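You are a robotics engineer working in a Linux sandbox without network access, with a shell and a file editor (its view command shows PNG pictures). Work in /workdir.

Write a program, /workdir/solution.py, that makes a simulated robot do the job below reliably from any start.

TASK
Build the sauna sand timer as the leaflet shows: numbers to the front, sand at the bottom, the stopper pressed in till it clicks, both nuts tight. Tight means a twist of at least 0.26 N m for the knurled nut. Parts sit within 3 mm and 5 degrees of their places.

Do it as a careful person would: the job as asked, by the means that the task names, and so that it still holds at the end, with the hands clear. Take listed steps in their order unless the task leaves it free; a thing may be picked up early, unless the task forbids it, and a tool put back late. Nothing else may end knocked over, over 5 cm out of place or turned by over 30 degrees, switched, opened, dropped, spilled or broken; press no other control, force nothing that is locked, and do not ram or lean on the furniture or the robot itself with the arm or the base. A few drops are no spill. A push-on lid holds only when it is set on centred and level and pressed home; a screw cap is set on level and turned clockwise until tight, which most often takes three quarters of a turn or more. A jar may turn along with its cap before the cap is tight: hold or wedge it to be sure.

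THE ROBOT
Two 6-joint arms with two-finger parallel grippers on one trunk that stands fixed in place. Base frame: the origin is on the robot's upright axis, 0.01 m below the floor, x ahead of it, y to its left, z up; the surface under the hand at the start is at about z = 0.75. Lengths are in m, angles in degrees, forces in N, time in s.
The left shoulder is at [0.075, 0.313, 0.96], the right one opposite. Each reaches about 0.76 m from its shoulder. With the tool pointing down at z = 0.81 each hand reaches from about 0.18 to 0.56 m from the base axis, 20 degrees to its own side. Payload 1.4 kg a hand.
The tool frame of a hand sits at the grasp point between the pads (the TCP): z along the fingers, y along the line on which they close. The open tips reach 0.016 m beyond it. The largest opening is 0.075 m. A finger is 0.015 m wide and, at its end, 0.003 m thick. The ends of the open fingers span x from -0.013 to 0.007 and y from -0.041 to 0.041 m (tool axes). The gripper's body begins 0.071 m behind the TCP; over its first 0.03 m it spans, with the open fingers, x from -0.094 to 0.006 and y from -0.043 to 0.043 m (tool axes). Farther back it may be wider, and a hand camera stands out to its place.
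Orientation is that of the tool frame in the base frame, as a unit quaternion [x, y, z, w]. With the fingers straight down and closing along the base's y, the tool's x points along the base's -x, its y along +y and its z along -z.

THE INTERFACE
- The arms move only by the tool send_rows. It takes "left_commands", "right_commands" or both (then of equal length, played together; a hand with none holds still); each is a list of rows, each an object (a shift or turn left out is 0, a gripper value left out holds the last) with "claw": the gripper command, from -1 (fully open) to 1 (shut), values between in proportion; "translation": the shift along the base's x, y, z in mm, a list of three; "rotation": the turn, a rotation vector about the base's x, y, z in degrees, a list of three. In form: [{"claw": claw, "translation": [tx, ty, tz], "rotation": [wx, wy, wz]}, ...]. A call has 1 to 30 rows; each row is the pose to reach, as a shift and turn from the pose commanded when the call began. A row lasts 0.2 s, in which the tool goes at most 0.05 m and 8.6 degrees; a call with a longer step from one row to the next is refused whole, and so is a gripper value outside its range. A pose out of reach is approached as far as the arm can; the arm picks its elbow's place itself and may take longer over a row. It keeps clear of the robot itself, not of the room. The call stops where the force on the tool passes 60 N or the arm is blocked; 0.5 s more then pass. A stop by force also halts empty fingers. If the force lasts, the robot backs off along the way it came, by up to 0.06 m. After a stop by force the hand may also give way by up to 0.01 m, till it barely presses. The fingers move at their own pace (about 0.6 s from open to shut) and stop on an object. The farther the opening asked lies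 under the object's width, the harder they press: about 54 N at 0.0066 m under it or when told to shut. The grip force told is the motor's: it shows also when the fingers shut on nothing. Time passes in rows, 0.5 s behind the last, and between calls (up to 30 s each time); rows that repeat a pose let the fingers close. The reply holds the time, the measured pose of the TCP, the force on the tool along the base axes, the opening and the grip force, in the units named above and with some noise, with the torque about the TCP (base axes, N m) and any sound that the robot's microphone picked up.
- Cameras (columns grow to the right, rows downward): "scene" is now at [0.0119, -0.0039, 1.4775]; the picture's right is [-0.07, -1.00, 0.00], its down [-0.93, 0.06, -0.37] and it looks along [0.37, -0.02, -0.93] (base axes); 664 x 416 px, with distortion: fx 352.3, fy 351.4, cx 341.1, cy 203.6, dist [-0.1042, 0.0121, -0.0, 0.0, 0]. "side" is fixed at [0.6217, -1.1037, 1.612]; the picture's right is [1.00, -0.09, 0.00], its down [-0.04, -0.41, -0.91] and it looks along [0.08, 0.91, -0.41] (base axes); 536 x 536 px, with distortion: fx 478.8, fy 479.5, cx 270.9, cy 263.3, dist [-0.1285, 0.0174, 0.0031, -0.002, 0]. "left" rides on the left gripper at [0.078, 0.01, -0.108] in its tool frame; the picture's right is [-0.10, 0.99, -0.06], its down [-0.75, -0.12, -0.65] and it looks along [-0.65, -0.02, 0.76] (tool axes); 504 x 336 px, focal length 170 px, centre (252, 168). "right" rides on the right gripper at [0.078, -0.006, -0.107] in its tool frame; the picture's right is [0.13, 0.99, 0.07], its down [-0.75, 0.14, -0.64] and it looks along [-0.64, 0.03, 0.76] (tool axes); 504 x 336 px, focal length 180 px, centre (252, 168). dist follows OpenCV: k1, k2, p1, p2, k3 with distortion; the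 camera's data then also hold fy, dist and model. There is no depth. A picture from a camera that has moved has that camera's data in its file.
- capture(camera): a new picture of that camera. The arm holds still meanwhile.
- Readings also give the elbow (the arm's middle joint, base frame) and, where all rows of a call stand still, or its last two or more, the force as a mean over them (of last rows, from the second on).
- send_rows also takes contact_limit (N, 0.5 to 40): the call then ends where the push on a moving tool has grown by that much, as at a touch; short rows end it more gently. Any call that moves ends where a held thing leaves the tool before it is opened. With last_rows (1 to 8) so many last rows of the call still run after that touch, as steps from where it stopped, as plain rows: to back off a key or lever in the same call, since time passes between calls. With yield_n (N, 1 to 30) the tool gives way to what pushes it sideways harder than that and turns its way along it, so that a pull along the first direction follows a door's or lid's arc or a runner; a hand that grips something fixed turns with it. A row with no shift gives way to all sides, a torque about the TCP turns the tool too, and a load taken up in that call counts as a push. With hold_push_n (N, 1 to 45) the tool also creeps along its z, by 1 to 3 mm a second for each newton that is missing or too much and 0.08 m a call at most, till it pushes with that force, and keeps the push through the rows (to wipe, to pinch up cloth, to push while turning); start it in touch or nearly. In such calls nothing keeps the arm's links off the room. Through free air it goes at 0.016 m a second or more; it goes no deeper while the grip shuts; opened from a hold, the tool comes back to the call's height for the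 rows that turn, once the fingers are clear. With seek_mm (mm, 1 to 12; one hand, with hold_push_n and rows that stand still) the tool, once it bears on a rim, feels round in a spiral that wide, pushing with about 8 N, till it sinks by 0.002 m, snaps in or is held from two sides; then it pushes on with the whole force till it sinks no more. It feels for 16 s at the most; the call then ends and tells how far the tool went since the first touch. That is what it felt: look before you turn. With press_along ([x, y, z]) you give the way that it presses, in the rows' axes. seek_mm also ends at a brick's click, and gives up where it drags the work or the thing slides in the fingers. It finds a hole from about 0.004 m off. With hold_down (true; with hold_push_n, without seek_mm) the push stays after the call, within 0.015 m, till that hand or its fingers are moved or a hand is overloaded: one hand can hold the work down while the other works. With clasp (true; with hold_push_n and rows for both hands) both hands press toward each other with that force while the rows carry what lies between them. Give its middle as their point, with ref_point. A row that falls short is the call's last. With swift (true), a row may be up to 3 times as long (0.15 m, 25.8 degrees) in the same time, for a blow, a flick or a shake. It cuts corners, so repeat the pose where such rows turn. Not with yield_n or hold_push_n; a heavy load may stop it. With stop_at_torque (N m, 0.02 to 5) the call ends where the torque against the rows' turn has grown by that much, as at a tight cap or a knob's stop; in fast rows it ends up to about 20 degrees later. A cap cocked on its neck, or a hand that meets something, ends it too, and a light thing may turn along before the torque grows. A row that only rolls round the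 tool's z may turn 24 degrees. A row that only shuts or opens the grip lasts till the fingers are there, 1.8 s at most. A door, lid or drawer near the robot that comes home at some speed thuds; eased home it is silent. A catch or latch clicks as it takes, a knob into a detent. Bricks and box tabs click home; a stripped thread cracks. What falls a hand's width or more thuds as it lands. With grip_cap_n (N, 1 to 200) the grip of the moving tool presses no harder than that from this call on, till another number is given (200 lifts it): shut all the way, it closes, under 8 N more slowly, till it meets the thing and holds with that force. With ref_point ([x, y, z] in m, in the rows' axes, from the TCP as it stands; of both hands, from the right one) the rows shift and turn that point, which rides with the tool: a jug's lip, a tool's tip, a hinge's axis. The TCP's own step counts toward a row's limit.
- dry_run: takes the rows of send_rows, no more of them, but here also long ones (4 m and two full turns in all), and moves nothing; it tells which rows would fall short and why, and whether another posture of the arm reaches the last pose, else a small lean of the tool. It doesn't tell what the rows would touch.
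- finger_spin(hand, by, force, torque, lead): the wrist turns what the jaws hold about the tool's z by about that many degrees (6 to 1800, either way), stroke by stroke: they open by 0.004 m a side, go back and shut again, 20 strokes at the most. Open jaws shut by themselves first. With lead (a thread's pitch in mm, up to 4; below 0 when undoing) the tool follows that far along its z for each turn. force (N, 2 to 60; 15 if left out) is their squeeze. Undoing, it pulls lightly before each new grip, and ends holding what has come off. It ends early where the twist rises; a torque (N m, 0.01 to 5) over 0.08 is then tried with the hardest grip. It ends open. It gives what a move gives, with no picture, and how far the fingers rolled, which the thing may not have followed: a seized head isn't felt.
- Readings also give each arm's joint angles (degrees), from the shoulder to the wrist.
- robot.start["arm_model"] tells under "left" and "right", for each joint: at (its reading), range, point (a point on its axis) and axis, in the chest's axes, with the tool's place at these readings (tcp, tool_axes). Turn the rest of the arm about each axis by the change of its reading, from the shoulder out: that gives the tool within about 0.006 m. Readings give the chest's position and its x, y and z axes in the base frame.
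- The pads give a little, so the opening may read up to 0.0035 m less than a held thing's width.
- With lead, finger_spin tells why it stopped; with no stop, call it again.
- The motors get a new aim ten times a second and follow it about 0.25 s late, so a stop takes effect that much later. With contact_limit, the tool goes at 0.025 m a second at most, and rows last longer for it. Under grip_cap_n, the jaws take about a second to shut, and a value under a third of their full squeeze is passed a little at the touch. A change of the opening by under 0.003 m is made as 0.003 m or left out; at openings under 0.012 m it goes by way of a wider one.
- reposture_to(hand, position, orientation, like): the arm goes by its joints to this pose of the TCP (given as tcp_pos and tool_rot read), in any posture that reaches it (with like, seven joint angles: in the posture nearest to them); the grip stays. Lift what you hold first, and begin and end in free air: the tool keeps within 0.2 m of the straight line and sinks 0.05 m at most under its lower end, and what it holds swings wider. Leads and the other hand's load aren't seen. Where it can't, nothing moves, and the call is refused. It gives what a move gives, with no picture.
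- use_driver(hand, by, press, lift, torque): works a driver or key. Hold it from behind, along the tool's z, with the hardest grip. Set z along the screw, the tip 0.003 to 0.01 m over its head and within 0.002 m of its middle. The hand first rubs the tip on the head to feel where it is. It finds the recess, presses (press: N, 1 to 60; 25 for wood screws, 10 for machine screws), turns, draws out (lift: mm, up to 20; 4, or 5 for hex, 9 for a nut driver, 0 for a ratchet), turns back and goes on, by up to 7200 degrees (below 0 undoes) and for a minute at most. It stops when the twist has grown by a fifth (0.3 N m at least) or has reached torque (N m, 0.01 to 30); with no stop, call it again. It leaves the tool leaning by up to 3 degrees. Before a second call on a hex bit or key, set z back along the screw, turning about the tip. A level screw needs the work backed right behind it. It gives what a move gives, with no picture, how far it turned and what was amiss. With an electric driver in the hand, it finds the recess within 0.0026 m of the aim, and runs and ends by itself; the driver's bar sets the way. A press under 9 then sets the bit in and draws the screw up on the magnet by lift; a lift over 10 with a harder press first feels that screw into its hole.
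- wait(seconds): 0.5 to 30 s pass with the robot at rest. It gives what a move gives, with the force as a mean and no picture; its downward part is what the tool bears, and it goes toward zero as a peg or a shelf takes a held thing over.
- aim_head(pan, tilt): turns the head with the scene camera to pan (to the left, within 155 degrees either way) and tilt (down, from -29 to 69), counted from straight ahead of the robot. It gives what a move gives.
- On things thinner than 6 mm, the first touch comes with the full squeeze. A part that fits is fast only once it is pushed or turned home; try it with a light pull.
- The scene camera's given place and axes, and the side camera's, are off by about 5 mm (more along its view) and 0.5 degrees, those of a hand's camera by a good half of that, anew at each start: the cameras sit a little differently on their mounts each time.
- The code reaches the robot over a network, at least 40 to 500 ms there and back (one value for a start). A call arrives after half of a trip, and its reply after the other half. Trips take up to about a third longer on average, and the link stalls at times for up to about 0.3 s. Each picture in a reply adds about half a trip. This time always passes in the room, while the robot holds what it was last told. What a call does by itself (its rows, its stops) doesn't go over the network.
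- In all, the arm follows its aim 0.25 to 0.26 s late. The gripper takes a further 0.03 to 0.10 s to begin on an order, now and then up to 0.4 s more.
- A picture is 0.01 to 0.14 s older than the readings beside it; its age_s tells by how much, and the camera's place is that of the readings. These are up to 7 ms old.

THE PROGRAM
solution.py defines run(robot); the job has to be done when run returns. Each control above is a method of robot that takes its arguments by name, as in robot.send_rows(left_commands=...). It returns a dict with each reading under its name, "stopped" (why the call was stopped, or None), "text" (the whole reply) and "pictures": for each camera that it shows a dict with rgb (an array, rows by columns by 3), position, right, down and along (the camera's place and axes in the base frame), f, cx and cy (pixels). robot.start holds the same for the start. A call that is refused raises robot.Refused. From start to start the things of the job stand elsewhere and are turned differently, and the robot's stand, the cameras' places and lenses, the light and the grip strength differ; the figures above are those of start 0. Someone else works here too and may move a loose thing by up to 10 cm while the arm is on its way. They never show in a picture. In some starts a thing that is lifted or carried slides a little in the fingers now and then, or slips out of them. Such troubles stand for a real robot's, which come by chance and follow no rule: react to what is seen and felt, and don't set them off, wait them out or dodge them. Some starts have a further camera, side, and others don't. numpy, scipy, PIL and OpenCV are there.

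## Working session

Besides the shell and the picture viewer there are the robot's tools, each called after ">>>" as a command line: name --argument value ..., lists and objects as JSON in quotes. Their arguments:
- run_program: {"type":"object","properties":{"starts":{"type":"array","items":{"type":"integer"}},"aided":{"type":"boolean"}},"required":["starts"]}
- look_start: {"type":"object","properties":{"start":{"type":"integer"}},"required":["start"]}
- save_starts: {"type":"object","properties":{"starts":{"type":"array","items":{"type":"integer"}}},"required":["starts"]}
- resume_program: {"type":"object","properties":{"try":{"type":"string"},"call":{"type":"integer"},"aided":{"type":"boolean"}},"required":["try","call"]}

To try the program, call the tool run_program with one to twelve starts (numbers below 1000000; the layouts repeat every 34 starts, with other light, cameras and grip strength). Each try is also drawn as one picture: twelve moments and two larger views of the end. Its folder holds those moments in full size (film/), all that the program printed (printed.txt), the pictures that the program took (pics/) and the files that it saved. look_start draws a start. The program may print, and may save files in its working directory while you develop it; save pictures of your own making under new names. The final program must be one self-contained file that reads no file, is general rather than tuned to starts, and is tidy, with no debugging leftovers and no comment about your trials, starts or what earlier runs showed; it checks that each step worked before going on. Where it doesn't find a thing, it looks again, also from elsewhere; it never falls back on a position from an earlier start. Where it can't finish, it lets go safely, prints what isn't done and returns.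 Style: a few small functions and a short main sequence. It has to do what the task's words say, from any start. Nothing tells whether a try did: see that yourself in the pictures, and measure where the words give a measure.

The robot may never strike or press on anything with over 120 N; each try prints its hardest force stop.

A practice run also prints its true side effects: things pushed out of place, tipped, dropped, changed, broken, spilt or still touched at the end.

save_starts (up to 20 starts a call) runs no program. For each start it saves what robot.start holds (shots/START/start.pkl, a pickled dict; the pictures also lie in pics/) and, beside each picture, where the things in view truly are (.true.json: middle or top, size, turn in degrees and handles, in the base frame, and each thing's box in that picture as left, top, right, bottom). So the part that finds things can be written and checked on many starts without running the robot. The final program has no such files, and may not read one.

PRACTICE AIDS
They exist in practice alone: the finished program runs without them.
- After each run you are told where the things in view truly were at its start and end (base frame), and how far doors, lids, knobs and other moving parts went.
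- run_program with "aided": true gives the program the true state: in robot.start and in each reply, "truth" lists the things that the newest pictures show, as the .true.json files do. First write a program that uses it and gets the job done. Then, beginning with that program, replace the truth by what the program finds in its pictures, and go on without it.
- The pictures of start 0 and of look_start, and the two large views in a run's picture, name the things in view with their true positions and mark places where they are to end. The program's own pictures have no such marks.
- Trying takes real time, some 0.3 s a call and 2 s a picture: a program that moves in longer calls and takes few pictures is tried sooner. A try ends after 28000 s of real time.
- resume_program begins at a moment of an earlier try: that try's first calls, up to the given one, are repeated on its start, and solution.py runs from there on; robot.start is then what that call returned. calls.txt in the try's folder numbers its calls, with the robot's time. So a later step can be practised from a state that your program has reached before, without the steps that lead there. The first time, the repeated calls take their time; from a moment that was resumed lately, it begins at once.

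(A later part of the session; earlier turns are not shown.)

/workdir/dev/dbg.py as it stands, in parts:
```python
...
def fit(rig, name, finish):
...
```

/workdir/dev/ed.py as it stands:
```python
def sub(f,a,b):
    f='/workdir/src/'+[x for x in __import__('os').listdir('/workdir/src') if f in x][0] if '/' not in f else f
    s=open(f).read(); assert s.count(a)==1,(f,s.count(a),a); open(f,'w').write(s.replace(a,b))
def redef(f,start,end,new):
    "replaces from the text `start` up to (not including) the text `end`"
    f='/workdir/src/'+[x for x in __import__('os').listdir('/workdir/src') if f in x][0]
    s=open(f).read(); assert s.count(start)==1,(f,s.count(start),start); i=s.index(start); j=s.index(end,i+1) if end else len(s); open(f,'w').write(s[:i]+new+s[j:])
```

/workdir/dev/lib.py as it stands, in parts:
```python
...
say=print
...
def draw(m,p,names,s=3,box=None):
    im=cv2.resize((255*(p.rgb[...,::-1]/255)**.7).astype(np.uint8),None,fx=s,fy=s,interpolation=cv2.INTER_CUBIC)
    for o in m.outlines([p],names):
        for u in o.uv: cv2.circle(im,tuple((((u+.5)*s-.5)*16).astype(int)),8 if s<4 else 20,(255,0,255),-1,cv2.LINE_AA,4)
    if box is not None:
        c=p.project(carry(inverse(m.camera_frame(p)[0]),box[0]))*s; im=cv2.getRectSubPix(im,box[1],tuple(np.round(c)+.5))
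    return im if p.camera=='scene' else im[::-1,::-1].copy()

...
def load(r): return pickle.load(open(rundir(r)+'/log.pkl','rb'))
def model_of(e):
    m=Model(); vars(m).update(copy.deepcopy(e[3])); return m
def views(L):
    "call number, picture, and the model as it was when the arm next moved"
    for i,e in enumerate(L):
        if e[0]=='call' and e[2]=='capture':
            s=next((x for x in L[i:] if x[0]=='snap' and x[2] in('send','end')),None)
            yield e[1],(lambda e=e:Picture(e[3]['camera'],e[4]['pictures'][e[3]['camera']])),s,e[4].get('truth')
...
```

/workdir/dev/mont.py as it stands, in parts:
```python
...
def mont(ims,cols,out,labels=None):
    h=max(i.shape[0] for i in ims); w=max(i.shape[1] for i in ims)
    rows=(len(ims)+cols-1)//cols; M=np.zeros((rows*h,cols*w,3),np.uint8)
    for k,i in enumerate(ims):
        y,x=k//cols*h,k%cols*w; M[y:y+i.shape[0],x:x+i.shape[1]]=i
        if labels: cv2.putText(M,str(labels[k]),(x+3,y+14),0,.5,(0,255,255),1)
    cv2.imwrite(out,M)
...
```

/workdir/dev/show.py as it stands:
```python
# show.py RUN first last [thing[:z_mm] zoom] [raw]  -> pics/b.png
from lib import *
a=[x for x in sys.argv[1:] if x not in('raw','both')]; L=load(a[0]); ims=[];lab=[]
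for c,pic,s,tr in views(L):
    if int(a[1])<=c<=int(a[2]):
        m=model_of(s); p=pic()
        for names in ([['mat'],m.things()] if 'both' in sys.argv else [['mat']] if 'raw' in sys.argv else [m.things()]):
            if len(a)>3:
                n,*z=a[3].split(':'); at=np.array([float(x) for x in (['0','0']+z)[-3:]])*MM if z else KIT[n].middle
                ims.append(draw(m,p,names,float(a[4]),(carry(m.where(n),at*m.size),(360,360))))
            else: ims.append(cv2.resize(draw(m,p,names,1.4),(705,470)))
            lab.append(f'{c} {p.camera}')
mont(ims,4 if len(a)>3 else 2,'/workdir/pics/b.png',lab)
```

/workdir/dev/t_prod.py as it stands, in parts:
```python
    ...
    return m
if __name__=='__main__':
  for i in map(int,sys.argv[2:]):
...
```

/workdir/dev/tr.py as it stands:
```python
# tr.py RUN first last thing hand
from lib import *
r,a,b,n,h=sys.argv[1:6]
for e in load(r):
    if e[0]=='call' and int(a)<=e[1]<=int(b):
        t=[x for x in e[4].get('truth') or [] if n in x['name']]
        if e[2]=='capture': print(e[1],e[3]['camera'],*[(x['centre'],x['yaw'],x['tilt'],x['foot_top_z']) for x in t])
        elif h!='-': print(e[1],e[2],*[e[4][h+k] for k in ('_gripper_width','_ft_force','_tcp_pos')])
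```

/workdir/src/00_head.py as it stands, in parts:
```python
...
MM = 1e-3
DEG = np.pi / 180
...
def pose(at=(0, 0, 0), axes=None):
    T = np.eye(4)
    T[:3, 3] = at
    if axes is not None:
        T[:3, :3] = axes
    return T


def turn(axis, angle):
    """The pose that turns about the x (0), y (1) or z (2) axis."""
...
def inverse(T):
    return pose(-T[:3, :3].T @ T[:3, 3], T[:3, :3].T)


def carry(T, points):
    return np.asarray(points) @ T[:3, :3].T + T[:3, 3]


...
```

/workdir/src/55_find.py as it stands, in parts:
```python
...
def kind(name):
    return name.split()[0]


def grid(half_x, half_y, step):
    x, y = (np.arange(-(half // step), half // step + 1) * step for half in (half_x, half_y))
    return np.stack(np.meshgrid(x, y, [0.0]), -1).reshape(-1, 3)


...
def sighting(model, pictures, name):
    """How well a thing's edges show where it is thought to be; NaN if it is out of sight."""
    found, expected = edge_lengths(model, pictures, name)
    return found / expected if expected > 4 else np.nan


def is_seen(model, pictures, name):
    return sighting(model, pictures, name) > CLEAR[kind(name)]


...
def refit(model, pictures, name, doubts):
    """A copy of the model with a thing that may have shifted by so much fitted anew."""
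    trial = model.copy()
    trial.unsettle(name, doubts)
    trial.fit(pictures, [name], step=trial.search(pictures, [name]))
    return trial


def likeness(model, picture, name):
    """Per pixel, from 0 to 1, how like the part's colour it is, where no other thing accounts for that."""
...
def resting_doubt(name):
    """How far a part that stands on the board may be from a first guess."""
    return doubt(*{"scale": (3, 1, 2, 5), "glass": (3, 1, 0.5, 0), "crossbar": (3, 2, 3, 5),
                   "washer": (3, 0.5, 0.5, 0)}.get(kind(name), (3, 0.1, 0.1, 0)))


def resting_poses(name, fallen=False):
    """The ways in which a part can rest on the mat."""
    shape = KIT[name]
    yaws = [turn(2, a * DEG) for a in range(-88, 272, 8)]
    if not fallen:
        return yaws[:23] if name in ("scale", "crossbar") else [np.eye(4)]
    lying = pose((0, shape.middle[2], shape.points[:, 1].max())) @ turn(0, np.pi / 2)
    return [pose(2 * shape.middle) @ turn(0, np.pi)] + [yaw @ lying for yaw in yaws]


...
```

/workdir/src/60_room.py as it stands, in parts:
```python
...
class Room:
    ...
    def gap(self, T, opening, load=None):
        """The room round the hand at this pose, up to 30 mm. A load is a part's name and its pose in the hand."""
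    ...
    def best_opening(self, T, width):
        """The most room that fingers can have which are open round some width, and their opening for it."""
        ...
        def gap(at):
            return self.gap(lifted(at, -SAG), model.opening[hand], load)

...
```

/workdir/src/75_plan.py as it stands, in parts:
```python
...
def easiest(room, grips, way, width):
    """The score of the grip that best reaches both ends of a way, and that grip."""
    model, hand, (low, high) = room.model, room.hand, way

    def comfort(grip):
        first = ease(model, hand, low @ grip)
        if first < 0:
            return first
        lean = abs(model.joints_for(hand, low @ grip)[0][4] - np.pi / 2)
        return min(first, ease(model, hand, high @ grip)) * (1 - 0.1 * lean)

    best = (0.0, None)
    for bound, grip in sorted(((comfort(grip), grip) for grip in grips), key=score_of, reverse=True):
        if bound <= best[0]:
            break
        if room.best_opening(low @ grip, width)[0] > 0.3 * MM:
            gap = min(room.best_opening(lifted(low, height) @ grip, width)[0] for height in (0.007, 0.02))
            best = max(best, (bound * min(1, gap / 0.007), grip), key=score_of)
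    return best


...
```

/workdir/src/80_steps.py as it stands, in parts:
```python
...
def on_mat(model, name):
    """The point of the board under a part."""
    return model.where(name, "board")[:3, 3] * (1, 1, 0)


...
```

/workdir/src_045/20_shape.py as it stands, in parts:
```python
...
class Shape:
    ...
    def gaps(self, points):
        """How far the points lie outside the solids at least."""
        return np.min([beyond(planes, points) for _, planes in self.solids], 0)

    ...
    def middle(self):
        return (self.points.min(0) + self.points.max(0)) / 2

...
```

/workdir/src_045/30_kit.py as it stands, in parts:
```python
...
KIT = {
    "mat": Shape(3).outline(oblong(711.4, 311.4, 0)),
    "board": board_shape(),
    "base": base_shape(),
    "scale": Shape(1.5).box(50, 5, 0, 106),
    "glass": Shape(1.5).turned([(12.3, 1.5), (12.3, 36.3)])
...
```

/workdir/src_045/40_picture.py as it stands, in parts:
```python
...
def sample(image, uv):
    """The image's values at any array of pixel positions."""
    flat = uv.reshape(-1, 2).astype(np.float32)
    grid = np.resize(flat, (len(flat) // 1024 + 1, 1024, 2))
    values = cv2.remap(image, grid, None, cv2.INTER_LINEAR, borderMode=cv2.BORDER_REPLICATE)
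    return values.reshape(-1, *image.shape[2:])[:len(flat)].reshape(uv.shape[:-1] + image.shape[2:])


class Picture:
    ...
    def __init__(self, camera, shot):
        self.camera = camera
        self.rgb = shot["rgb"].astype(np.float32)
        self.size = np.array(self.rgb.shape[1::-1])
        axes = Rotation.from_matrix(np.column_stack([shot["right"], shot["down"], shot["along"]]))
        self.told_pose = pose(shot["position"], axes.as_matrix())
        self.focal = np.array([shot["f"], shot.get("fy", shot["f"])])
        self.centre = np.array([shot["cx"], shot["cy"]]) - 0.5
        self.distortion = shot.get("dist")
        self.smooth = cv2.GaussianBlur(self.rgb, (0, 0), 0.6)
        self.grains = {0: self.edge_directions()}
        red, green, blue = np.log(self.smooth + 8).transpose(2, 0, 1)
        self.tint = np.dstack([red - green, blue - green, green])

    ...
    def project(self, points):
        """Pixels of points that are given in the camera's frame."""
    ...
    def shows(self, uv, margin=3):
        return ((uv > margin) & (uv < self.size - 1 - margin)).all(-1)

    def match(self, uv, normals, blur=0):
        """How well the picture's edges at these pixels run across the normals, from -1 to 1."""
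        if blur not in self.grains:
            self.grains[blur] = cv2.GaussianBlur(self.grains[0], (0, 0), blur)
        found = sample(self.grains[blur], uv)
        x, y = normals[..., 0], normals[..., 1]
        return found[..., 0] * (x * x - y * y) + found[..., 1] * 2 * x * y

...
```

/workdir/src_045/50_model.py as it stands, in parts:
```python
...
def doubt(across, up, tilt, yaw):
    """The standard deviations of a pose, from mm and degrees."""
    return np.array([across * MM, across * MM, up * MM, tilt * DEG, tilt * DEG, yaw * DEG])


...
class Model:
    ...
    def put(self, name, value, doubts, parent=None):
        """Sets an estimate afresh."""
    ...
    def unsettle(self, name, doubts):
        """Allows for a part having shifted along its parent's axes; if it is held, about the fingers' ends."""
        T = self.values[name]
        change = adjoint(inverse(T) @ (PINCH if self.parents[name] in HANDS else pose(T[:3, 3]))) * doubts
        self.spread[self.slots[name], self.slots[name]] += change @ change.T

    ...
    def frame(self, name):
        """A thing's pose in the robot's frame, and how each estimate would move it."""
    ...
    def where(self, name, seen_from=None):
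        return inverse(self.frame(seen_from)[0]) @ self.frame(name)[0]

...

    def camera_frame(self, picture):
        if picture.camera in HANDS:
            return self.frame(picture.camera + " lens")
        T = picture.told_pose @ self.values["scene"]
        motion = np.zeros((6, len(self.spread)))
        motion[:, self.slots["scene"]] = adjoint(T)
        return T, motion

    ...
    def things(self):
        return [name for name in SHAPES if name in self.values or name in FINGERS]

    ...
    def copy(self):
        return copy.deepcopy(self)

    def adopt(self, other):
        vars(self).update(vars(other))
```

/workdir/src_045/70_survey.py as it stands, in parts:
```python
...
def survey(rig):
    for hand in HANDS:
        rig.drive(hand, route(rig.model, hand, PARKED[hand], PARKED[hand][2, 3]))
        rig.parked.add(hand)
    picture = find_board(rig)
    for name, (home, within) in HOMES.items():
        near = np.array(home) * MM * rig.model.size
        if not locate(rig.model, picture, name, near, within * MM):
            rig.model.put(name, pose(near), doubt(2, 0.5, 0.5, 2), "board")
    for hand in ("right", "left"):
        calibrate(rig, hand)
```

View /workdir/runs/046_start48/film.png

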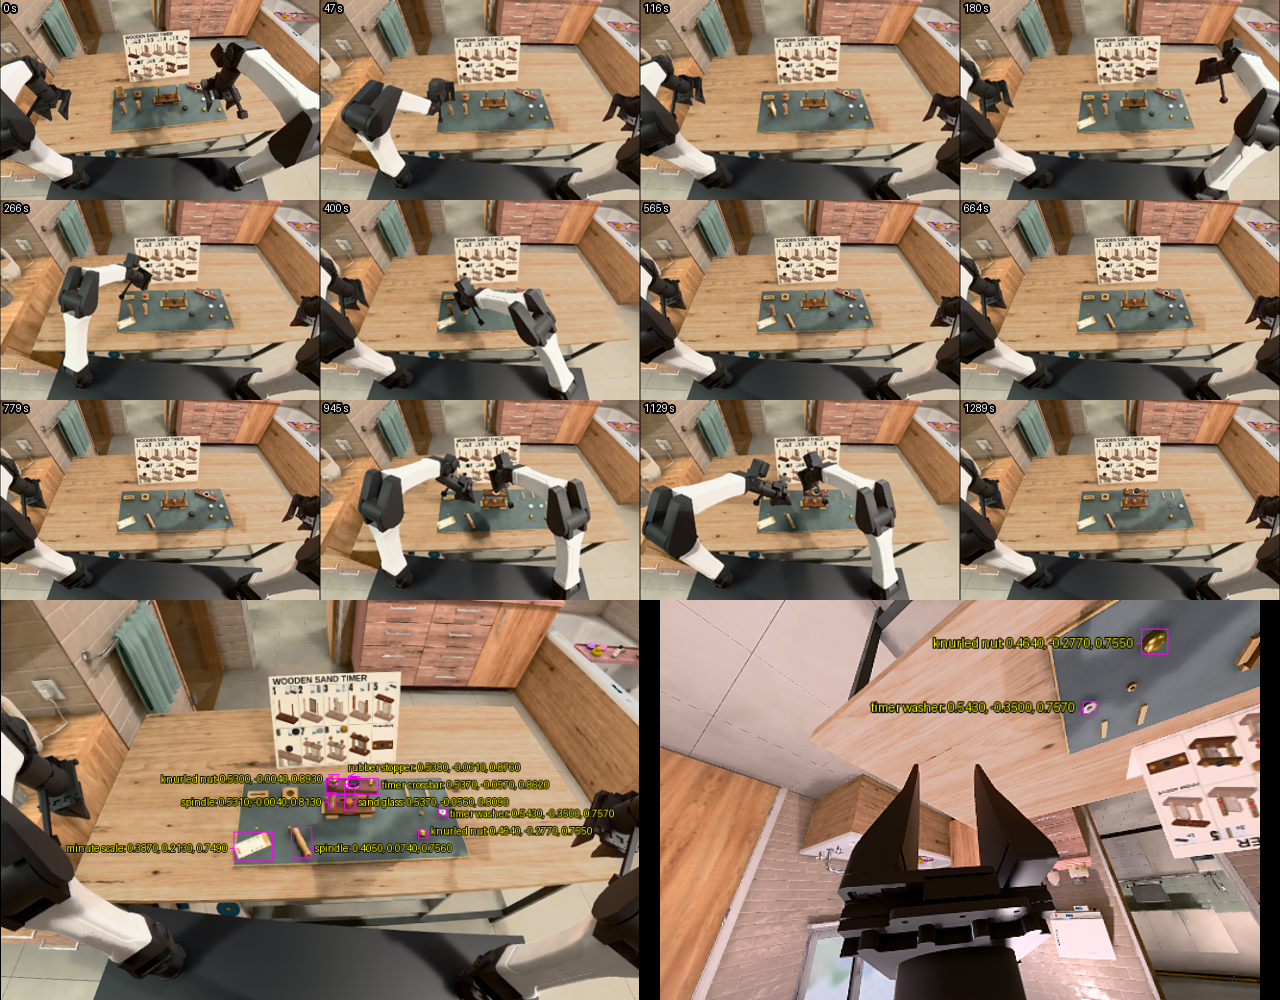

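```bash
cd /workdir/dev; export OMP_NUM_THREADS=1 OPENBLAS_NUM_THREADS=1; cat > cmp.py <<'E'
# cmp.py RUN first last name : model vs truth at each picture
from lib import *
np.set_printoptions(precision=0,suppress=True,linewidth=200)
L=load(sys.argv[1]); a=sys.argv[2:]
for lo,hi,n in zip(a[::3],a[1::3],a[2::3]):
  print('--',n); last=None
  for c,pic,s,tr in views(L):
    if int(lo)<=c<=int(hi) and tr:
        m=model_of(s); T=m.where(n); mid=carry(T,KIT[n].middle*m.size)
        ts=[t for t in tr if kind(n) in t['name'].split()]
        if not ts: continue
        t=min(ts,key=lambda t:np.linalg.norm(t['centre']-mid)); p=pic()
        row=(t['centre'],t['tilt'],m.parents[n],int(np.arccos(T[2,2].clip(-1,1))/DEG))
        if row!=last: print(c,p.camera,t['centre'],t['yaw'],'tilt',t['tilt'],'| model',m.parents[n],(mid-t['centre'])/MM,'tilt',row[3],f'{sighting(m,[p],n):.2f}')
        last=row
E
python cmp.py 046_start48 20 100 scale 110 164 glass 175 229 "spindle 1" 310 362 crossbar 465 552 "washer 1"
```

```text
-- scale
20 scene [0.56, 0.23, 0.799] 97.0 tilt 1 | model board [-4. -2.  1.] tilt 0 0.62
35 left [0.558, 0.23, 0.827] 97.0 tilt 1 | model left [-0. -0.  0.] tilt 0 0.72
39 left [0.451, 0.173, 0.835] 7.0 tilt 5 | model left [-2. -1.  1.] tilt 5 0.79
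42 left [0.448, 0.172, 0.806] 7.0 tilt 5 | model left [-3. -3.  1.] tilt 6 0.84
47 left [0.45, 0.174, 0.797] 8.0 tilt 6 | model board [-2. -2.  1.] tilt 6 0.84
71 right [0.447, 0.171, 0.821] 8.0 tilt 7 | model right [-1. -1.  2.] tilt 7 0.78
80 scene [0.387, 0.213, 0.749] 31.0 tilt 90 | model board [ 30. -43.  49.] tilt 0 0.62
83 left [0.387, 0.213, 0.749] 31.0 tilt 90 | model board [-64. -54.  49.] tilt 2 0.65
92 scene [0.387, 0.213, 0.749] 31.0 tilt 90 | model board [ 28. -44.  49.] tilt 0 0.60
99 left [0.387, 0.213, 0.749] 31.0 tilt 90 | model board [ 36. -45.  52.] tilt 2 0.42
-- glass
112 left [0.572, 0.127, 0.803] 10.0 tilt 0 | model board [-1.  0.  1.] tilt 0 0.56
117 left [0.567, 0.129, 0.828] 10.0 tilt 1 | model left [-1. -0.  1.] tilt 0 0.60
125 scene [0.557, 0.134, 0.816] 10.0 tilt 0 | model board [  9.   3. -14.] tilt 0 0.25
132 left [0.557, 0.134, 0.816] 10.0 tilt 0 | model board [ 13. -11. -16.] tilt 1 0.33
135 left [0.557, 0.134, 0.816] 10.0 tilt 0 | model board [ 15. -14. -15.] tilt 2 0.30
142 left [0.552, 0.135, 0.841] 10.0 tilt 1 | model left [ 6. -6. -5.] tilt 1 0.54
149 left [0.526, -0.052, 0.831] 38.0 tilt 3 | model left [-1.  0.  2.] tilt 2 0.48
153 left [0.536, -0.057, 0.824] 40.0 tilt 2 | model left [-0.  1.  2.] tilt 0 0.50
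163 left [0.537, -0.057, 0.809] 39.0 tilt 0 | model base [ 1. -1. -1.] tilt 0 0.50
-- spindle 1
175 right [0.459, 0.108, 0.794] 69.0 tilt 0 | model board [-0.  0.  1.] tilt 0 0.85
183 right [0.455, 0.106, 0.822] 57.0 tilt 1 | model right [0. 0. 0.] tilt 1 0.72
192 scene [0.449, 0.191, 0.794] -179.0 tilt 0 | model board [  9. -83. 112.] tilt 2 -0.12
196 left [0.409, 0.076, 0.756] 122.0 tilt 90 | model board [-1.  0.  2.] tilt 90 0.86
216 scene [0.405, 0.074, 0.756] 121.0 tilt 90 | model board [-2.  3. 37.] tilt 91 0.35
219 left [0.405, 0.074, 0.756] 121.0 tilt 90 | model board [-9. 10. 36.] tilt 90 0.65
223 left [0.405, 0.074, 0.756] 121.0 tilt 90 | model board [-1.  5. 35.] tilt 91 0.56
-- crossbar
311 right [0.628, -0.262, 0.761] 68.0 tilt 0 | model board [ 0. -0.  2.] tilt 0 0.77
317 right [0.626, -0.263, 0.782] 69.0 tilt 2 | model right [0. 1. 2.] tilt 1 0.68
326 scene [0.619, -0.263, 0.761] 68.0 tilt 0 | model board [ 5. -4. -5.] tilt 3 0.74
329 right [0.619, -0.263, 0.761] 68.0 tilt 0 | model board [ 3. -0. -2.] tilt 0 0.83
343 right [0.618, -0.263, 0.783] 67.0 tilt 2 | model right [-1.  0.  2.] tilt 1 0.69
346 right [0.622, -0.264, 0.787] 68.0 tilt 1 | model right [-1. -1.  2.] tilt 0 0.73
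350 right [0.62, -0.262, 0.77] 68.0 tilt 1 | model right [-1. -0.  2.] tilt 0 0.74
355 right [0.619, -0.263, 0.761] 68.0 tilt 0 | model board [-1.  0.  2.] tilt 0 0.76
-- washer 1
467 right [0.537, -0.285, 0.757] 92.0 tilt 0 | model board [-0.  0.  1.] tilt 0 0.85
474 right [0.533, -0.285, 0.781] 79.0 tilt 2 | model right [1. 0. 1.] tilt 1 0.88
482 scene [0.535, -0.285, 0.757] 79.0 tilt 0 | model board [ 7. -3. -7.] tilt 0 0.87
489 right [0.535, -0.285, 0.757] 79.0 tilt 0 | model board [10.  0. -5.] tilt 1 0.69
499 right [0.533, -0.285, 0.783] 80.0 tilt 1 | model right [ 7. -0. -2.] tilt 1 0.81
507 right [0.524, -0.009, 0.9] 124.0 tilt 0 | model right [ 6.  4. -2.] tilt 0 0.71
511 right [0.526, -0.009, 0.894] 123.0 tilt 0 | model right [ 5.  5. -1.] tilt 0 0.69
535 right [0.525, -0.009, 0.895] 123.0 tilt 1 | model right [ 5.  5. -1.] tilt 0 0.69
551 right [0.531, -0.005, 0.876] 123.0 tilt 6 | model base [-0. -0.  1.] tilt 1 0.65
```

```bash
cd /workdir/dev; export OMP_NUM_THREADS=1 OPENBLAS_NUM_THREADS=1; python cmp.py 046_start49 20 110 scale 95 145 glass 160 250 "spindle 2" 262 300 crossbar
```

```text
-- scale
20 scene [0.476, 0.395, 0.8] 98.0 tilt 1 | model board [-10.   2.   3.] tilt 0 0.63
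29 left [0.476, 0.395, 0.8] 98.0 tilt 1 | model board [-10.   3.   4.] tilt 1 0.57
37 left [0.473, 0.395, 0.828] 97.0 tilt 2 | model left [-10.   3.   4.] tilt 2 0.66
44 scene [0.471, 0.394, 0.8] 98.0 tilt 6 | model board [-14.  -2.   2.] tilt 3 0.62
50 left [0.471, 0.394, 0.8] 98.0 tilt 6 | model board [-14.  -0.   6.] tilt 5 0.70
54 left [0.471, 0.394, 0.8] 98.0 tilt 6 | model board [-9.  0.  6.] tilt 6 0.57
62 left [0.467, 0.394, 0.829] 97.0 tilt 5 | model left [-9.  0.  5.] tilt 4 0.49
69 left [0.478, 0.109, 0.823] -83.0 tilt 0 | model left [-10.   2.   4.] tilt 0 0.57
73 left [0.478, 0.109, 0.819] -82.0 tilt 1 | model left [-9.  2.  5.] tilt 0 0.57
83 left [0.478, 0.109, 0.806] -82.0 tilt 0 | model base [-9.  2.  4.] tilt 0 0.56
102 left [0.483, 0.11, 0.806] -82.0 tilt 6 | model base [-14.   1.   3.] tilt 0 0.28
-- glass
96 left [0.489, 0.292, 0.805] -171.0 tilt 0 | model board [-9.  1.  2.] tilt 0 0.65
102 left [0.481, 0.293, 0.83] -171.0 tilt 2 | model left [-5.  1.  1.] tilt 0 0.61
110 scene [0.475, 0.303, 0.818] -171.0 tilt 0 | model board [  0.   6. -12.] tilt 0 0.45
113 left [0.475, 0.303, 0.818] -171.0 tilt 0 | model board [  1.   2. -11.] tilt 1 0.54
117 left [0.475, 0.303, 0.818] -171.0 tilt 0 | model board [ 2.  2. -9.] tilt 0 0.50
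120 left [0.475, 0.303, 0.818] -171.0 tilt 0 | model board [ 2.  2. -9.] tilt 1 0.35
125 left [0.467, 0.303, 0.844] -171.0 tilt 2 | model left [ 11.   3. -12.] tilt 1 0.40
131 left [0.433, 0.118, 0.844] 158.0 tilt 1 | model left [ 6. -6. -9.] tilt 0 0.45
135 left [0.44, 0.115, 0.838] 158.0 tilt 1 | model left [-5. -1. -0.] tilt 1 0.65
144 left [0.456, 0.107, 0.81] 157.0 tilt 0 | model base [-11.   2.   4.] tilt 0 0.59
-- spindle 2
163 left [0.336, 0.387, 0.795] 5.0 tilt 0 | model board [-9. -1.  4.] tilt 0 0.79
186 left [0.332, 0.385, 0.83] 5.0 tilt 1 | model board [ -5.   2. -31.] tilt 0 0.13
193 left [0.277, 0.284, 0.757] -98.0 tilt 90 | model board [ 50. 103.  42.] tilt 0 nan
227 left [0.277, 0.284, 0.757] -98.0 tilt 90 | model board [196.  98.   5.] tilt 89 0.42
240 scene [0.279, 0.285, 0.757] -98.0 tilt 90 | model board [193.  96.   6.] tilt 89 0.25
243 left [0.279, 0.285, 0.757] -98.0 tilt 90 | model board [324. 155.  42.] tilt 0 0.54
-- crossbar
267 left [0.556, -0.112, 0.781] 131.0 tilt 2 | model left [-10.   1.   3.] tilt 2 0.75
276 scene [0.552, -0.109, 0.762] 132.0 tilt 0 | model board [-4.  1. -4.] tilt 0 0.84
295 left [0.546, -0.103, 0.778] 132.0 tilt 3 | model left [-9. -0.  2.] tilt 2 0.84
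```

```bash
cd /workdir/dev; export OMP_NUM_THREADS=1 OPENBLAS_NUM_THREADS=1; awk -F'[][]' '($2>=196 && $2<=212) || ($2>=28 && $2<=35) || ($2>=329 && $2<=344)' ../runs/046_start48/log.txt | grep -v -e confirm | cut -c1-110; python tr.py 046_start48 205 212 xxx left; python tr.py 046_start49 76 92 "minute" left; cat path.py
```

```text
[28]    settle (-1.2 0.5 1.1) (-0.0 0.1 0.0) (0.0 0.3 -0.1 -0.3 0.0 -0.0)
[30] sight scale 0.63 0.67 39.94 41.97
[31]    settle (0.8 -0.5 -1.2) (0.0 -0.3 -0.2) (0.0 0.2 -0.3 0.2 0.0 0.1)
[32] width 47.01 46.2 32.4
[35] held (4.4 -1.7 -8.5) (-0.6 5.6 -2.0) at (-282.7 20.3 26.3)
[35] sight scale 0.33 0.72 26.71 57.38
[35] SHIFTED scale (-9.2 1.5 13.9) (-2.7 -8.1 -1.3)
[35] spin 0.0
[35] > set_down scale
[35] spot (-231.3 -31.3 0.3) 90.0 (-0.1 -0.0 1.0)
[196] sight spindle 1 0.02 0.03 0.81 1.17
[196] > locate spindle 1
[196] < locate spindle 1 False
[196] > locate spindle 1
[196] < locate spindle 1 True
[196] > take spindle 1
[196] grip spindle 1 left 0.71 0.71 19.75 26.0
[200] sight spindle 1 0.9 0.91 50.93 50.87
[201]    settle (-2.5 0.9 -0.6) (0.3 0.5 0.2) (0.0 0.1 -0.5 -0.0 -0.0 -0.2)
[203] sight spindle 1 0.9 0.9 61.01 61.07
[204]    settle (-1.2 1.2 2.2) (-0.1 -0.0 -0.1) (0.1 0.5 -1.0 0.0 0.0 -0.1)
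[205]    settle (1.7 -1.0 2.1) (-0.3 -0.4 0.2) (0.1 0.7 -1.0 0.1 0.1 -0.2)
[206]    settle (-0.7 -0.2 2.0) (0.2 0.3 -0.1) (0.0 0.7 -0.7 -0.3 0.1 -0.2)
[207]    settle (1.7 -0.1 2.4) (0.1 -0.5 0.1) (0.0 1.0 -0.8 -0.2 -0.1 -0.3)
[208]    settle (2.6 -0.2 2.2) (-0.3 -0.6 -0.1) (0.1 1.1 -0.6 -0.2 -0.1 -0.1)
[209]    settle (1.1 -0.4 2.1) (-0.2 -0.2 0.0) (0.1 1.2 -0.5 -0.3 -0.0 -0.1)
[210] width 19.75 21.8 20.6
[211] TEXT ['stopped in row 12 (left hand): the held thing left the tool; the commanded pose is now the measur
[211] ! take spindle 1 stopped in row 12 (left hand): the held thing left the tool; the commanded pose is now 
[211] ! mount spindle 1 stopped in row 12 (left hand): the held thing left the tool; the commanded pose is now
[211] > back_off
[212] > mount spindle 1 9.9 min
[329] sight crossbar 0.69 0.83 67.41 83.61
[329] SHIFTED crossbar (-4.0 -2.1 3.1) (2.4 3.8 4.7)
[329] > take crossbar
[329] grip crossbar right 0.06 0.0 41.35 42.0
[333] sight crossbar 0.77 0.76 90.24 89.5
[334]    settle (3.8 -1.3 -1.5) (0.2 -0.5 -0.1) (0.1 -0.9 1.2 0.1 0.3 0.0)
[336] sight crossbar 0.76 0.76 76.09 76.56
[337]    settle (1.3 -0.2 -2.5) (-0.0 -0.0 -0.1) (0.1 -1.2 1.7 0.1 0.3 -0.0)
[338]    settle (-2.9 1.1 -1.2) (0.0 0.3 0.0) (0.1 -0.9 0.8 0.4 0.2 -0.1)
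[339]    settle (1.4 0.2 1.2) (0.1 -0.2 -0.0) (0.1 -0.9 1.0 0.4 0.3 -0.2)
[340] width 41.35 40.8 34.5
[343] held (-1.1 0.4 -0.3) (0.5 0.7 0.4) at (213.6 57.2 -83.1)
[343] sight crossbar 0.69 0.73 54.15 38.32
[343] spin 0.0
[343] > set_down crossbar
[343] spot (214.4 85.9 7.6) -28.51 (0.0 0.0 1.0)
205 send_rows 0.0435 [0.7, 0.5, 2.8] [0.409, 0.069, 0.7616]
206 send_rows 0.0435 [-1.6, 1.3, 3.9] [0.4071, 0.0698, 0.7611]
207 send_rows 0.0435 [0.0, 0.8, 2.7] [0.4099, 0.0698, 0.7617]
208 send_rows 0.0435 [0.4, 1.0, 4.8] [0.4109, 0.0698, 0.7614]
209 send_rows 0.0435 [-0.1, 2.1, 4.4] [0.4094, 0.0697, 0.7612]
210 send_rows 0.0218 [-2.6, 2.7, 4.3] [0.4056, 0.0745, 0.7611]
211 send_rows 0.0 [-2.7, 1.2, 0.1] [0.4037, 0.0741, 0.7965]
212 send_rows 0.0 [0.4, 0.0, 0.0] [0.4006, 0.0762, 0.8281]
76 send_rows 0.0042 [0.2, -0.8, 0.3] [0.4753, 0.1088, 0.8596]
77 send_rows 0.0042 [0.0, 0.8, 2.4] [0.476, 0.1087, 0.8562]
78 send_rows 0.0042 [-0.4, 1.1, 4.1] [0.476, 0.1087, 0.8559]
79 send_rows 0.0042 [0.0, 0.7, 5.7] [0.4762, 0.1089, 0.856]
80 send_rows 0.0201 [-0.1, 0.1, 0.1] [0.4773, 0.1085, 0.8543]
81 send_rows 0.0201 [-1.2, -0.3, -0.2] [0.475, 0.11, 0.895]
82 wait 0.0201 [0.3, 0.1, -1.5] [0.475, 0.11, 0.8949]
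83 left ([0.478, 0.109, 0.806], -82.0, 0, [0.756, 0.856])
84 right ([0.478, 0.109, 0.806], -82.0, 0, [0.756, 0.856])
85 send_rows 0.0201 [1.5, 0.4, 1.1] [0.4155, 0.4442, 0.9845]
86 send_rows 0.0201 [0.9, 0.7, 1.3] [0.3117, 0.5418, 1.0045]
87 send_rows 0.0201 [1.0, 1.6, 0.3] [0.3116, 0.5419, 1.0044]
88 wait 0.0201 [0.4, 1.8, 0.5] [0.3116, 0.5419, 1.0044]
89 scene ([0.478, 0.109, 0.806], -82.0, 0, [0.756, 0.856])
90 send_rows 0.0403 [1.3, -0.2, 0.3] [0.311, 0.5423, 1.0047]
91 send_rows 0.0403 [-0.3, 0.4, 1.6] [0.4846, 0.2913, 0.9088]
92 wait 0.0403 [0.2, -0.3, 1.0] [0.4845, 0.2913, 0.9088]
# path.py RUN CALL : the rows of a call, with room
from lib import *
L=load(sys.argv[1]); c=int(sys.argv[2]); e=[x for x in L if x[0]=='call' and x[1]==c][0]
s=[x for x in L if x[0]=='snap' and x[1]<c and x[2]=='send'][-1]; m=model_of(s); h=[k for k in e[3] if 'commands' in k][0].split('_')[0]; A=s[4]['aim'][h]; room=Room(m,h)
for x in L:
  if x[0]=='call' and s[1]<x[1]<=c:
    for i,r in enumerate(x[3][h+'_commands']):
        T=pose(A[:3,3]+np.array(r['translation'])*MM,Rotation.from_rotvec(np.array(r['rotation'])*DEG).as_matrix()@A[:3,:3]); q=joint_angles(h,T)[0]; W=m.hand_at(h,q)
        print(x[1],i+1,(q/DEG).round().astype(int),((inverse(m.where('base'))@W)[:3,3]/MM).round().astype(int),round(room.gap(W,m.opening[h])/MM),'low bone',round((bones(m,h,W)[:,2].min()-room.floor)/MM))
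    A=T; print(x[4][h+'_joint angles'],x[4][h+'_ft_force'],x[4]['clock'])
```

```bash
cd /workdir/dev; export OMP_NUM_THREADS=1 OPENBLAS_NUM_THREADS=1; python tr.py 046_start49 92 104 "minute" left | grep -v wait; grep -h "width" ../runs/04*/log.txt | awk '$3>19 && $3<21.5 {printf "%s/%s/%s ", $3,$4,$5}'; echo; awk -F'[][]' '($2>=66 && $2<=84)' ../runs/046_start49/log.txt | grep -v -e confirm | cut -c1-110;  python show.py 046_start48 199 203 "spindle 1" 2.5 both
```

```text
93 left ([0.478, 0.109, 0.806], -82.0, 0, [0.756, 0.856])
94 send_rows 0.0403 [0.5, 0.7, 0.5] [0.4828, 0.2888, 0.8704]
96 left ([0.478, 0.109, 0.806], -82.0, 0, [0.756, 0.856])
97 send_rows 0.0483 [-0.3, -0.1, 2.3] [0.4828, 0.2888, 0.8704]
98 send_rows 0.0483 [0.5, 0.5, 0.8] [0.4842, 0.2901, 0.8641]
99 send_rows 0.0239 [-0.2, 0.9, 0.3] [0.4838, 0.2894, 0.8619]
100 send_rows 0.0239 [0.3, 0.5, -2.4] [0.4784, 0.2899, 0.8887]
102 left ([0.483, 0.11, 0.806], -82.0, 6, [0.756, 0.856])
103 send_rows 0.0239 [-0.1, 0.5, -1.3] [0.4767, 0.3026, 0.9063]
104 send_rows 0.0319 [0.5, -0.1, -1.1] [0.4768, 0.3026, 0.909]
20.54/19.2/20.6 20.54/18.6/20.8 20.11/18.2/21.9 20.08/18.5/26.7 20.57/19.8/24.8 20.57/19.8/23.1 20.51/19.1/22.0 20.48/19.4/22.0 19.76/17.7/22.4 19.75/21.8/20.6 19.74/0.0/0.0 19.74/18.7/22.7 19.74/18.4/22.6 19.69/19.0/20.9 19.74/18.6/21.0 19.78/28.1/22.1 
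[67]    settle (-0.1 0.0 -0.0) (-0.1 -0.0 -0.1) (0.0 0.1 -0.1 0.1 0.1 0.1)
[70] held (-2.8 -0.3 3.1) (0.2 -1.5 0.2) at (0.3 -0.8 18.3)
[70] sight scale 0.56 0.56 53.14 53.15
[71]    settle (0.5 -0.2 -1.2) (0.1 -0.3 -0.1) (-0.0 0.1 -0.4 0.4 -0.0 0.1)
[74] held (-2.6 -0.6 2.0) (0.3 -2.0 0.0) at (-0.3 -0.2 15.5)
[74] sight scale 0.56 0.57 53.65 54.17
[75] tap (0.0 0.0 0.0) (0.3 -0.4 0.6) (-0.2 -0.0 0.1) (0.2 0.9 -0.6)
[76]    lower (0.1 -0.5 5.4) 6.81 (0.2 -0.8 0.3)
[77]    lower (0.8 -0.8 2.0) 8.81 (0.0 0.8 2.4)
[78]    lower (0.8 -0.8 1.7) 10.5 (-0.4 1.1 4.1)
[79]    lower (1.0 -0.9 1.9) 12.6 (0.0 0.7 5.7)
[83] TRUE scale [0.478, 0.109, 0.806] 0
[84] sight scale 0.55 0.55 44.92 43.52
[84] placed True (-0.3 19.9 8.7) (-0.2 0.0) base (-0.1 31.6 -0.0)
[84] > mount glass 3.5 min
```

View /workdir/pics/b.png

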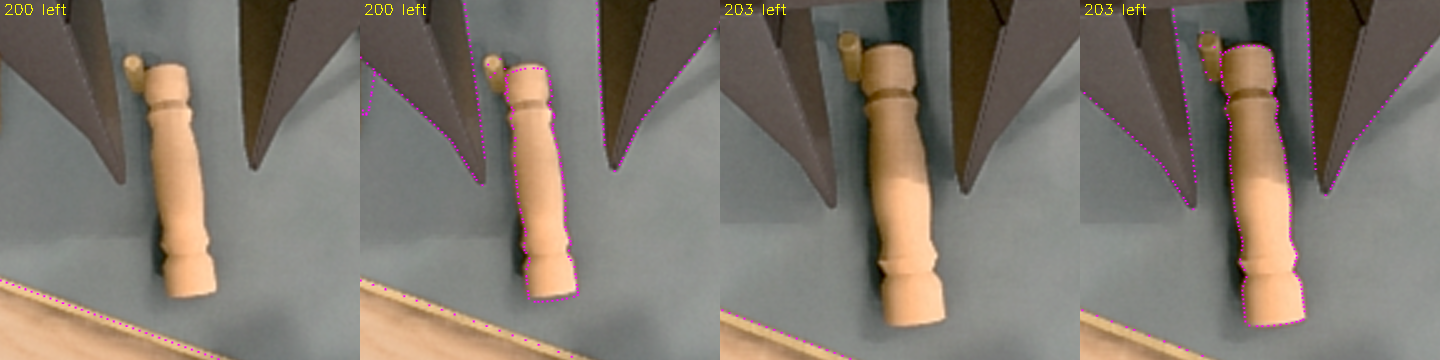

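```bash
cd /workdir/dev; export OMP_NUM_THREADS=1 OPENBLAS_NUM_THREADS=1; python tr.py 046_start49 82 112 "base" -;  python tr.py 046_start49 82 112 "board" -; python show.py 046_start49 93 102 raw
```

```text
83 left ([0.46, 0.107, 0.817], -82.0, 0, [0.748, 0.886])
84 right ([0.46, 0.107, 0.817], -82.0, 0, [0.748, 0.886])
89 scene
93 left ([0.46, 0.107, 0.817], -82.0, 0, [0.748, 0.886])
96 left ([0.46, 0.107, 0.817], -82.0, 0, [0.748, 0.886])
102 left ([0.46, 0.107, 0.817], -82.0, 0, [0.748, 0.886])
110 scene
83 left ([0.429, 0.103, 0.757], -82.0, 0, [0.737, 0.776])
84 right ([0.429, 0.103, 0.757], -82.0, 0, [0.737, 0.776])
89 scene
93 left ([0.429, 0.103, 0.757], -82.0, 0, [0.737, 0.776])
96 left ([0.429, 0.103, 0.757], -82.0, 0, [0.737, 0.776])
102 left ([0.429, 0.103, 0.757], -82.0, 0, [0.737, 0.776])
110 scene
```

View /workdir/pics/b.png

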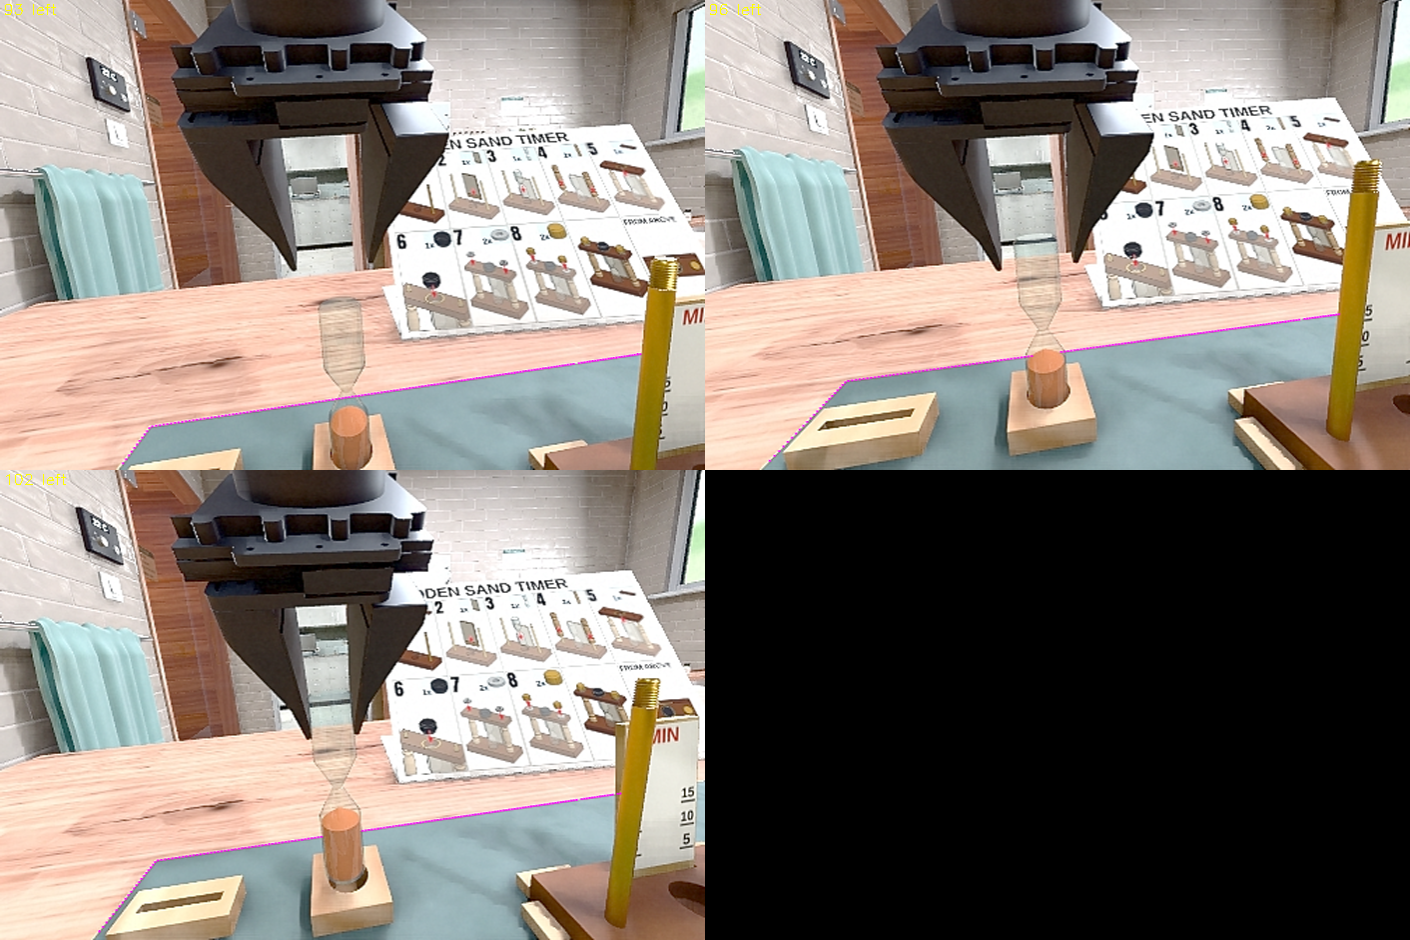

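```bash
cd /workdir/dev; export OMP_NUM_THREADS=1 OPENBLAS_NUM_THREADS=1; cat > /tmp/e.py <<'E'
from ed import *
sub('picture','''        self.focal = ''','''        self.over_board = None
        self.focal = ''')
sub('model','''    def camera_frame(self, picture):
''','''    def camera_frame(self, picture):
        if picture.over_board is not None:
            T, motion = self.frame("board")
            return T @ picture.over_board, motion
''')
redef('find','def resting_poses',None,'''def resting_poses(name):
    """The ways in which a part can rest on the mat: upright, lying, and upside down."""
    shape, yaws = KIT[name], [turn(2, a * DEG) for a in range(-88, 272, 8)]
    upright = yaws[:23] if name in ("scale", "crossbar") else [np.eye(4)]
    lying = [yaw @ pose((0, -shape.middle[2], shape.points[:, 1].max())) @ turn(0, -np.pi / 2) for yaw in yaws]
    upside_down = [T @ pose(2 * shape.middle) @ turn(0, np.pi) for T in upright]
    return {"washer": [upright], "spindle": [upright, lying[:23]], "scale": [upright, lying[:23]],
            "glass": [upright, lying]}.get(kind(name), [upright, lying, upside_down])


def suitability(model, picture, like, name, T, shifts=np.zeros((1, 3)), blur=0.7):
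    """How well a part's colour, and its outline, suit the picture at a pose on the board with each of these shifts."""
    board = inverse(model.camera_frame(picture)[0]) @ model.where("board")
    T, moves, filling = board @ T, (shifts @ board[:3, :3].T)[:, None], KIT[name].filling
    filling = filling[np.random.default_rng(0).permutation(len(filling))[:20]]
    uv = picture.project(carry(T, filling * model.size) + moves)
    colours, edges = (sample(like, uv) * picture.shows(uv)).mean(1), np.zeros(len(shifts))
    kept = np.flatnonzero(colours > 0.2)
    outline = model.outline(picture, name, T, most=60) if len(kept) else None
    if outline and len(outline.uv) > 8:
        uv = picture.project(carry(T, outline.points * model.size) + moves[kept])
        edges[kept] = (picture.match(uv, outline.normals, blur) * picture.shows(uv)).mean(1)
    return colours / 2, edges


def candidates(model, picture, like, name, rests, near, within):
    """The poses on the board near a point that suit the part's colour and outline, the best first."""
    board = inverse(model.camera_frame(picture)[0]) @ model.where("board")
    tiles, shifts, found = grid(within + 0.016, within + 0.016, 0.032), grid(0.0165, 0.0165, 0.002), []
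    for tile in tiles[np.linalg.norm(tiles, axis=1) < within + 0.022] + near:
        for rest in rests:
            uv = picture.project(carry(board, tile + shifts[::3] + carry(rest, KIT[name].filling.mean(0))))
            if (sample(like, uv) * picture.shows(uv) > 0.3).sum() > 3:
                scores = sum(suitability(model, picture, like, name, pose(tile) @ rest, shifts))
                found.append((scores.max(), pose(tile + shifts[scores.argmax()]) @ rest))
    return [T for _, T in sorted(found, key=score_of, reverse=True)]


def is_free(model, name):
    """Whether the part stands clear of all the other things."""
    points = carry(model.where(name), KIT[name].filling * model.size)
    return all(np.mean(KIT[other].gaps(carry(inverse(model.where(other)), points) / model.size) < 0) < 0.3
               for other in set(KIT) & set(model.values) - {name})


def locate(model, pictures, name, near, within):
    """Looks for a part within some distance of a point of the board, and says if it was found.

    Several views can also tell that it has fallen over, or rests on something.
    """
    likes, anyhow, guesses = [likeness(model, picture, name) for picture in pictures], len(pictures) > 1, []

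    def suits(T):
        return np.mean([suitability(model, *view, name, T, blur=1.5) for view in zip(pictures, likes)], (0, 2))

    for (picture, like), rests in itertools.product(zip(pictures, likes), resting_poses(name)[:3 if anyhow else 1]):
        eye = (inverse(model.where("board")) @ model.camera_frame(picture)[0])[:3, 3]
        for T in candidates(model, picture, like, name, rests, near, within)[:6]:
            ray = eye - carry(T, KIT[name].middle)
            raised = (pose(ray / ray[2] * height * MM) @ T for height in range(0, 21 if anyhow else 1, 4))
            guesses.append(max(((suits(T).sum(), T) for T in raised), key=score_of))
    trials = []
    for _, T in sorted(guesses, key=score_of, reverse=True)[:8]:
        trial = model.copy()
        trial.put(name, T, np.zeros(6), "board")
        if anyhow:
            trial = refit(trial, pictures, name, doubt(3, 3, 6, 6))
        else:
            trial.unsettle(name, resting_doubt(name))
            trial.fit(pictures, [name], (1.4, 1.0, 0.7))
        say('  trial', name, sighting(trial, pictures, name), suits(trial.values[name]), is_free(trial, name), carry(trial.values[name], KIT[name].middle) / MM, trial.values[name][:3, 2])
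        if is_seen(trial, pictures, name) and is_free(trial, name):
            trials.append((sighting(trial, pictures, name) + suits(trial.values[name])[0], trial))
    if trials:
        model.adopt(max(trials, key=score_of)[1])
    return bool(trials)


''')
sub('survey','locate(rig.model, picture, name','locate(rig.model, [picture], name')
sub('plan','if room.best_opening(low @ grip, width)[0] > 0.3 * MM:','if room.gap(low @ grip, width + 0.006) > 0.3 * MM:')
E
PYTHONPATH=. python /tmp/e.py; cat > t_loc.py <<'E'
# t_loc.py RUN name calls...   (the last one is the state used)
from lib import *
import lib
np.set_printoptions(precision=2,suppress=True,linewidth=200)
def go(L,n,calls,v=False):
    lib.say=print if v else lambda *a:0
    ps=[]
    for c,pic,s,tr in sorted((x for x in views(L) if x[0] in calls),key=lambda x:calls.index(x[0])):
        s=next(x for x in L[[i for i,e in enumerate(L) if e[0]=='call' and e[1]==c][0]:] if x[0]=='snap' and x[2]!='pic')
        m=model_of(s); p=pic(); p.over_board=inverse(m.where('board'))@m.camera_frame(p)[0]; ps.append(p)
        TT=[t for t in tr if kind(n) in t['name'].split()] if c==calls[0] else TT
    t=time.time(); near=on_mat(m,n); ok=locate(m,ps,n,near,0.18); mid=carry(m.where(n),KIT[n].middle*m.size)
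    tt=min(TT,key=lambda t:np.linalg.norm(t['centre']-mid))
    print(n,calls,ok,(mid-tt['centre'])/MM,'tilt',np.arccos(m.where(n)[2,2].clip(-1,1))//DEG,tt['tilt'],[round(sighting(m,[p],n),2) for p in ps],round(time.time()-t),'s')
if __name__=='__main__':
    L=load('046_start48')
    for n,c in (('scale',[83,86,80]),('glass',[128,132,125]),('spindle 1',[196,200,192]),('crossbar',[329,333,326]),('washer 1',[485,489,482])): go(L,n,c)
    L=load('046_start49')
    for n,c in (('scale',[47,50,44]),('glass',[113,117,110]),('spindle 2',[227,243,224]),('crossbar',[279,283,276])): go(L,n,c)
E
python t_loc.py
```

```text
scale [83, 86, 80] True [-1.21 -0.54  1.72] tilt 89.0 90 [np.float64(0.97), np.float64(0.88), np.float64(0.91)] 22 s
glass [128, 132, 125] True [-0.28 -0.44 -0.27] tilt 1.0 0 [np.float64(0.48), np.float64(0.54), np.float64(0.25)] 4 s
spindle 1 [196, 200, 192] True [-0.88  0.12  1.1 ] tilt 89.0 90 [np.float64(0.85), np.float64(0.9), np.float64(0.68)] 7 s
crossbar [329, 333, 326] True [-0.13 -0.27  2.28] tilt 179.0 0 [np.float64(0.81), np.float64(0.74), np.float64(0.72)] 11 s
washer 1 [485, 489, 482] True [1.19 0.57 0.33] tilt 1.0 0 [np.float64(0.89), np.float64(0.88), np.float64(0.83)] 1 s
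scale [47, 50, 44] True [-13.79  -0.16   6.04] tilt 5.0 6 [np.float64(0.56), np.float64(0.7), np.float64(0.66)] 22 s
glass [113, 117, 110] True [-8.89  0.38  1.99] tilt 0.0 0 [np.float64(0.54), np.float64(0.69), np.float64(0.42)] 13 s
spindle 2 [227, 243, 224] False [ 50.1  103.    41.63] tilt 0.0 90 [np.float64(0.02), np.float64(-0.02), np.float64(-0.01)] 8 s
crossbar [279, 283, 276] True [-9.08  1.51  2.56] tilt 0.0 0 [np.float64(0.86), np.float64(0.83)] 23 s
```

```bash
cd /workdir/dev; export OMP_NUM_THREADS=1 OPENBLAS_NUM_THREADS=1; cat > m3.py <<'E'
from t_loc import *
L=load('046_start49'); go(L,'spindle 2',[227,243,224],True)
ims=[draw(model_of(s),pic(),['mat'],1) for c,pic,s,tr in views(L) if c in (227,243,224)]
mont([cv2.resize(i,(504,336)) for i in ims],3,'/workdir/pics/b.png',['224','227','243'])
E
python m3.py
```

```text
  trial spindle 2 0.2690340594866759 [0.2  0.26] False [-257.39   94.29    5.93] [ 0.99  0.08 -0.09]
  trial spindle 2 0.3448080528657835 [0.23 0.3 ] False [-263.95   91.2     9.41] [1.   0.01 0.  ]
  trial spindle 2 0.3325315024118632 [0.22 0.28] False [-293.54   85.94   15.45] [ 0.99  0.11 -0.1 ]
  trial spindle 2 0.29580884110736727 [0.21 0.31] True [-264.81   81.01   19.31] [-1.    0.06 -0.08]
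  trial spindle 2 0.12363668312239594 [0.22 0.29] False [-293.6    84.04    1.29] [ 0.92  0.38 -0.09]
  trial spindle 2 0.34516034020144165 [0.21 0.3 ] True [-261.55   68.06   20.15] [ 0.99 -0.1   0.13]
  trial spindle 2 0.3368918184903345 [0.21 0.32] True [-264.83   80.15   20.24] [-0.99  0.07 -0.1 ]
  trial spindle 2 0.33984716248487956 [0.22 0.29] False [-293.73   89.85   11.27] [ 1.    0.02 -0.01]
spindle 2 [227, 243, 224] False [ 50.1  103.    41.63] tilt 0.0 90 [np.float64(0.02), np.float64(-0.02), np.float64(-0.01)] 7 s
```

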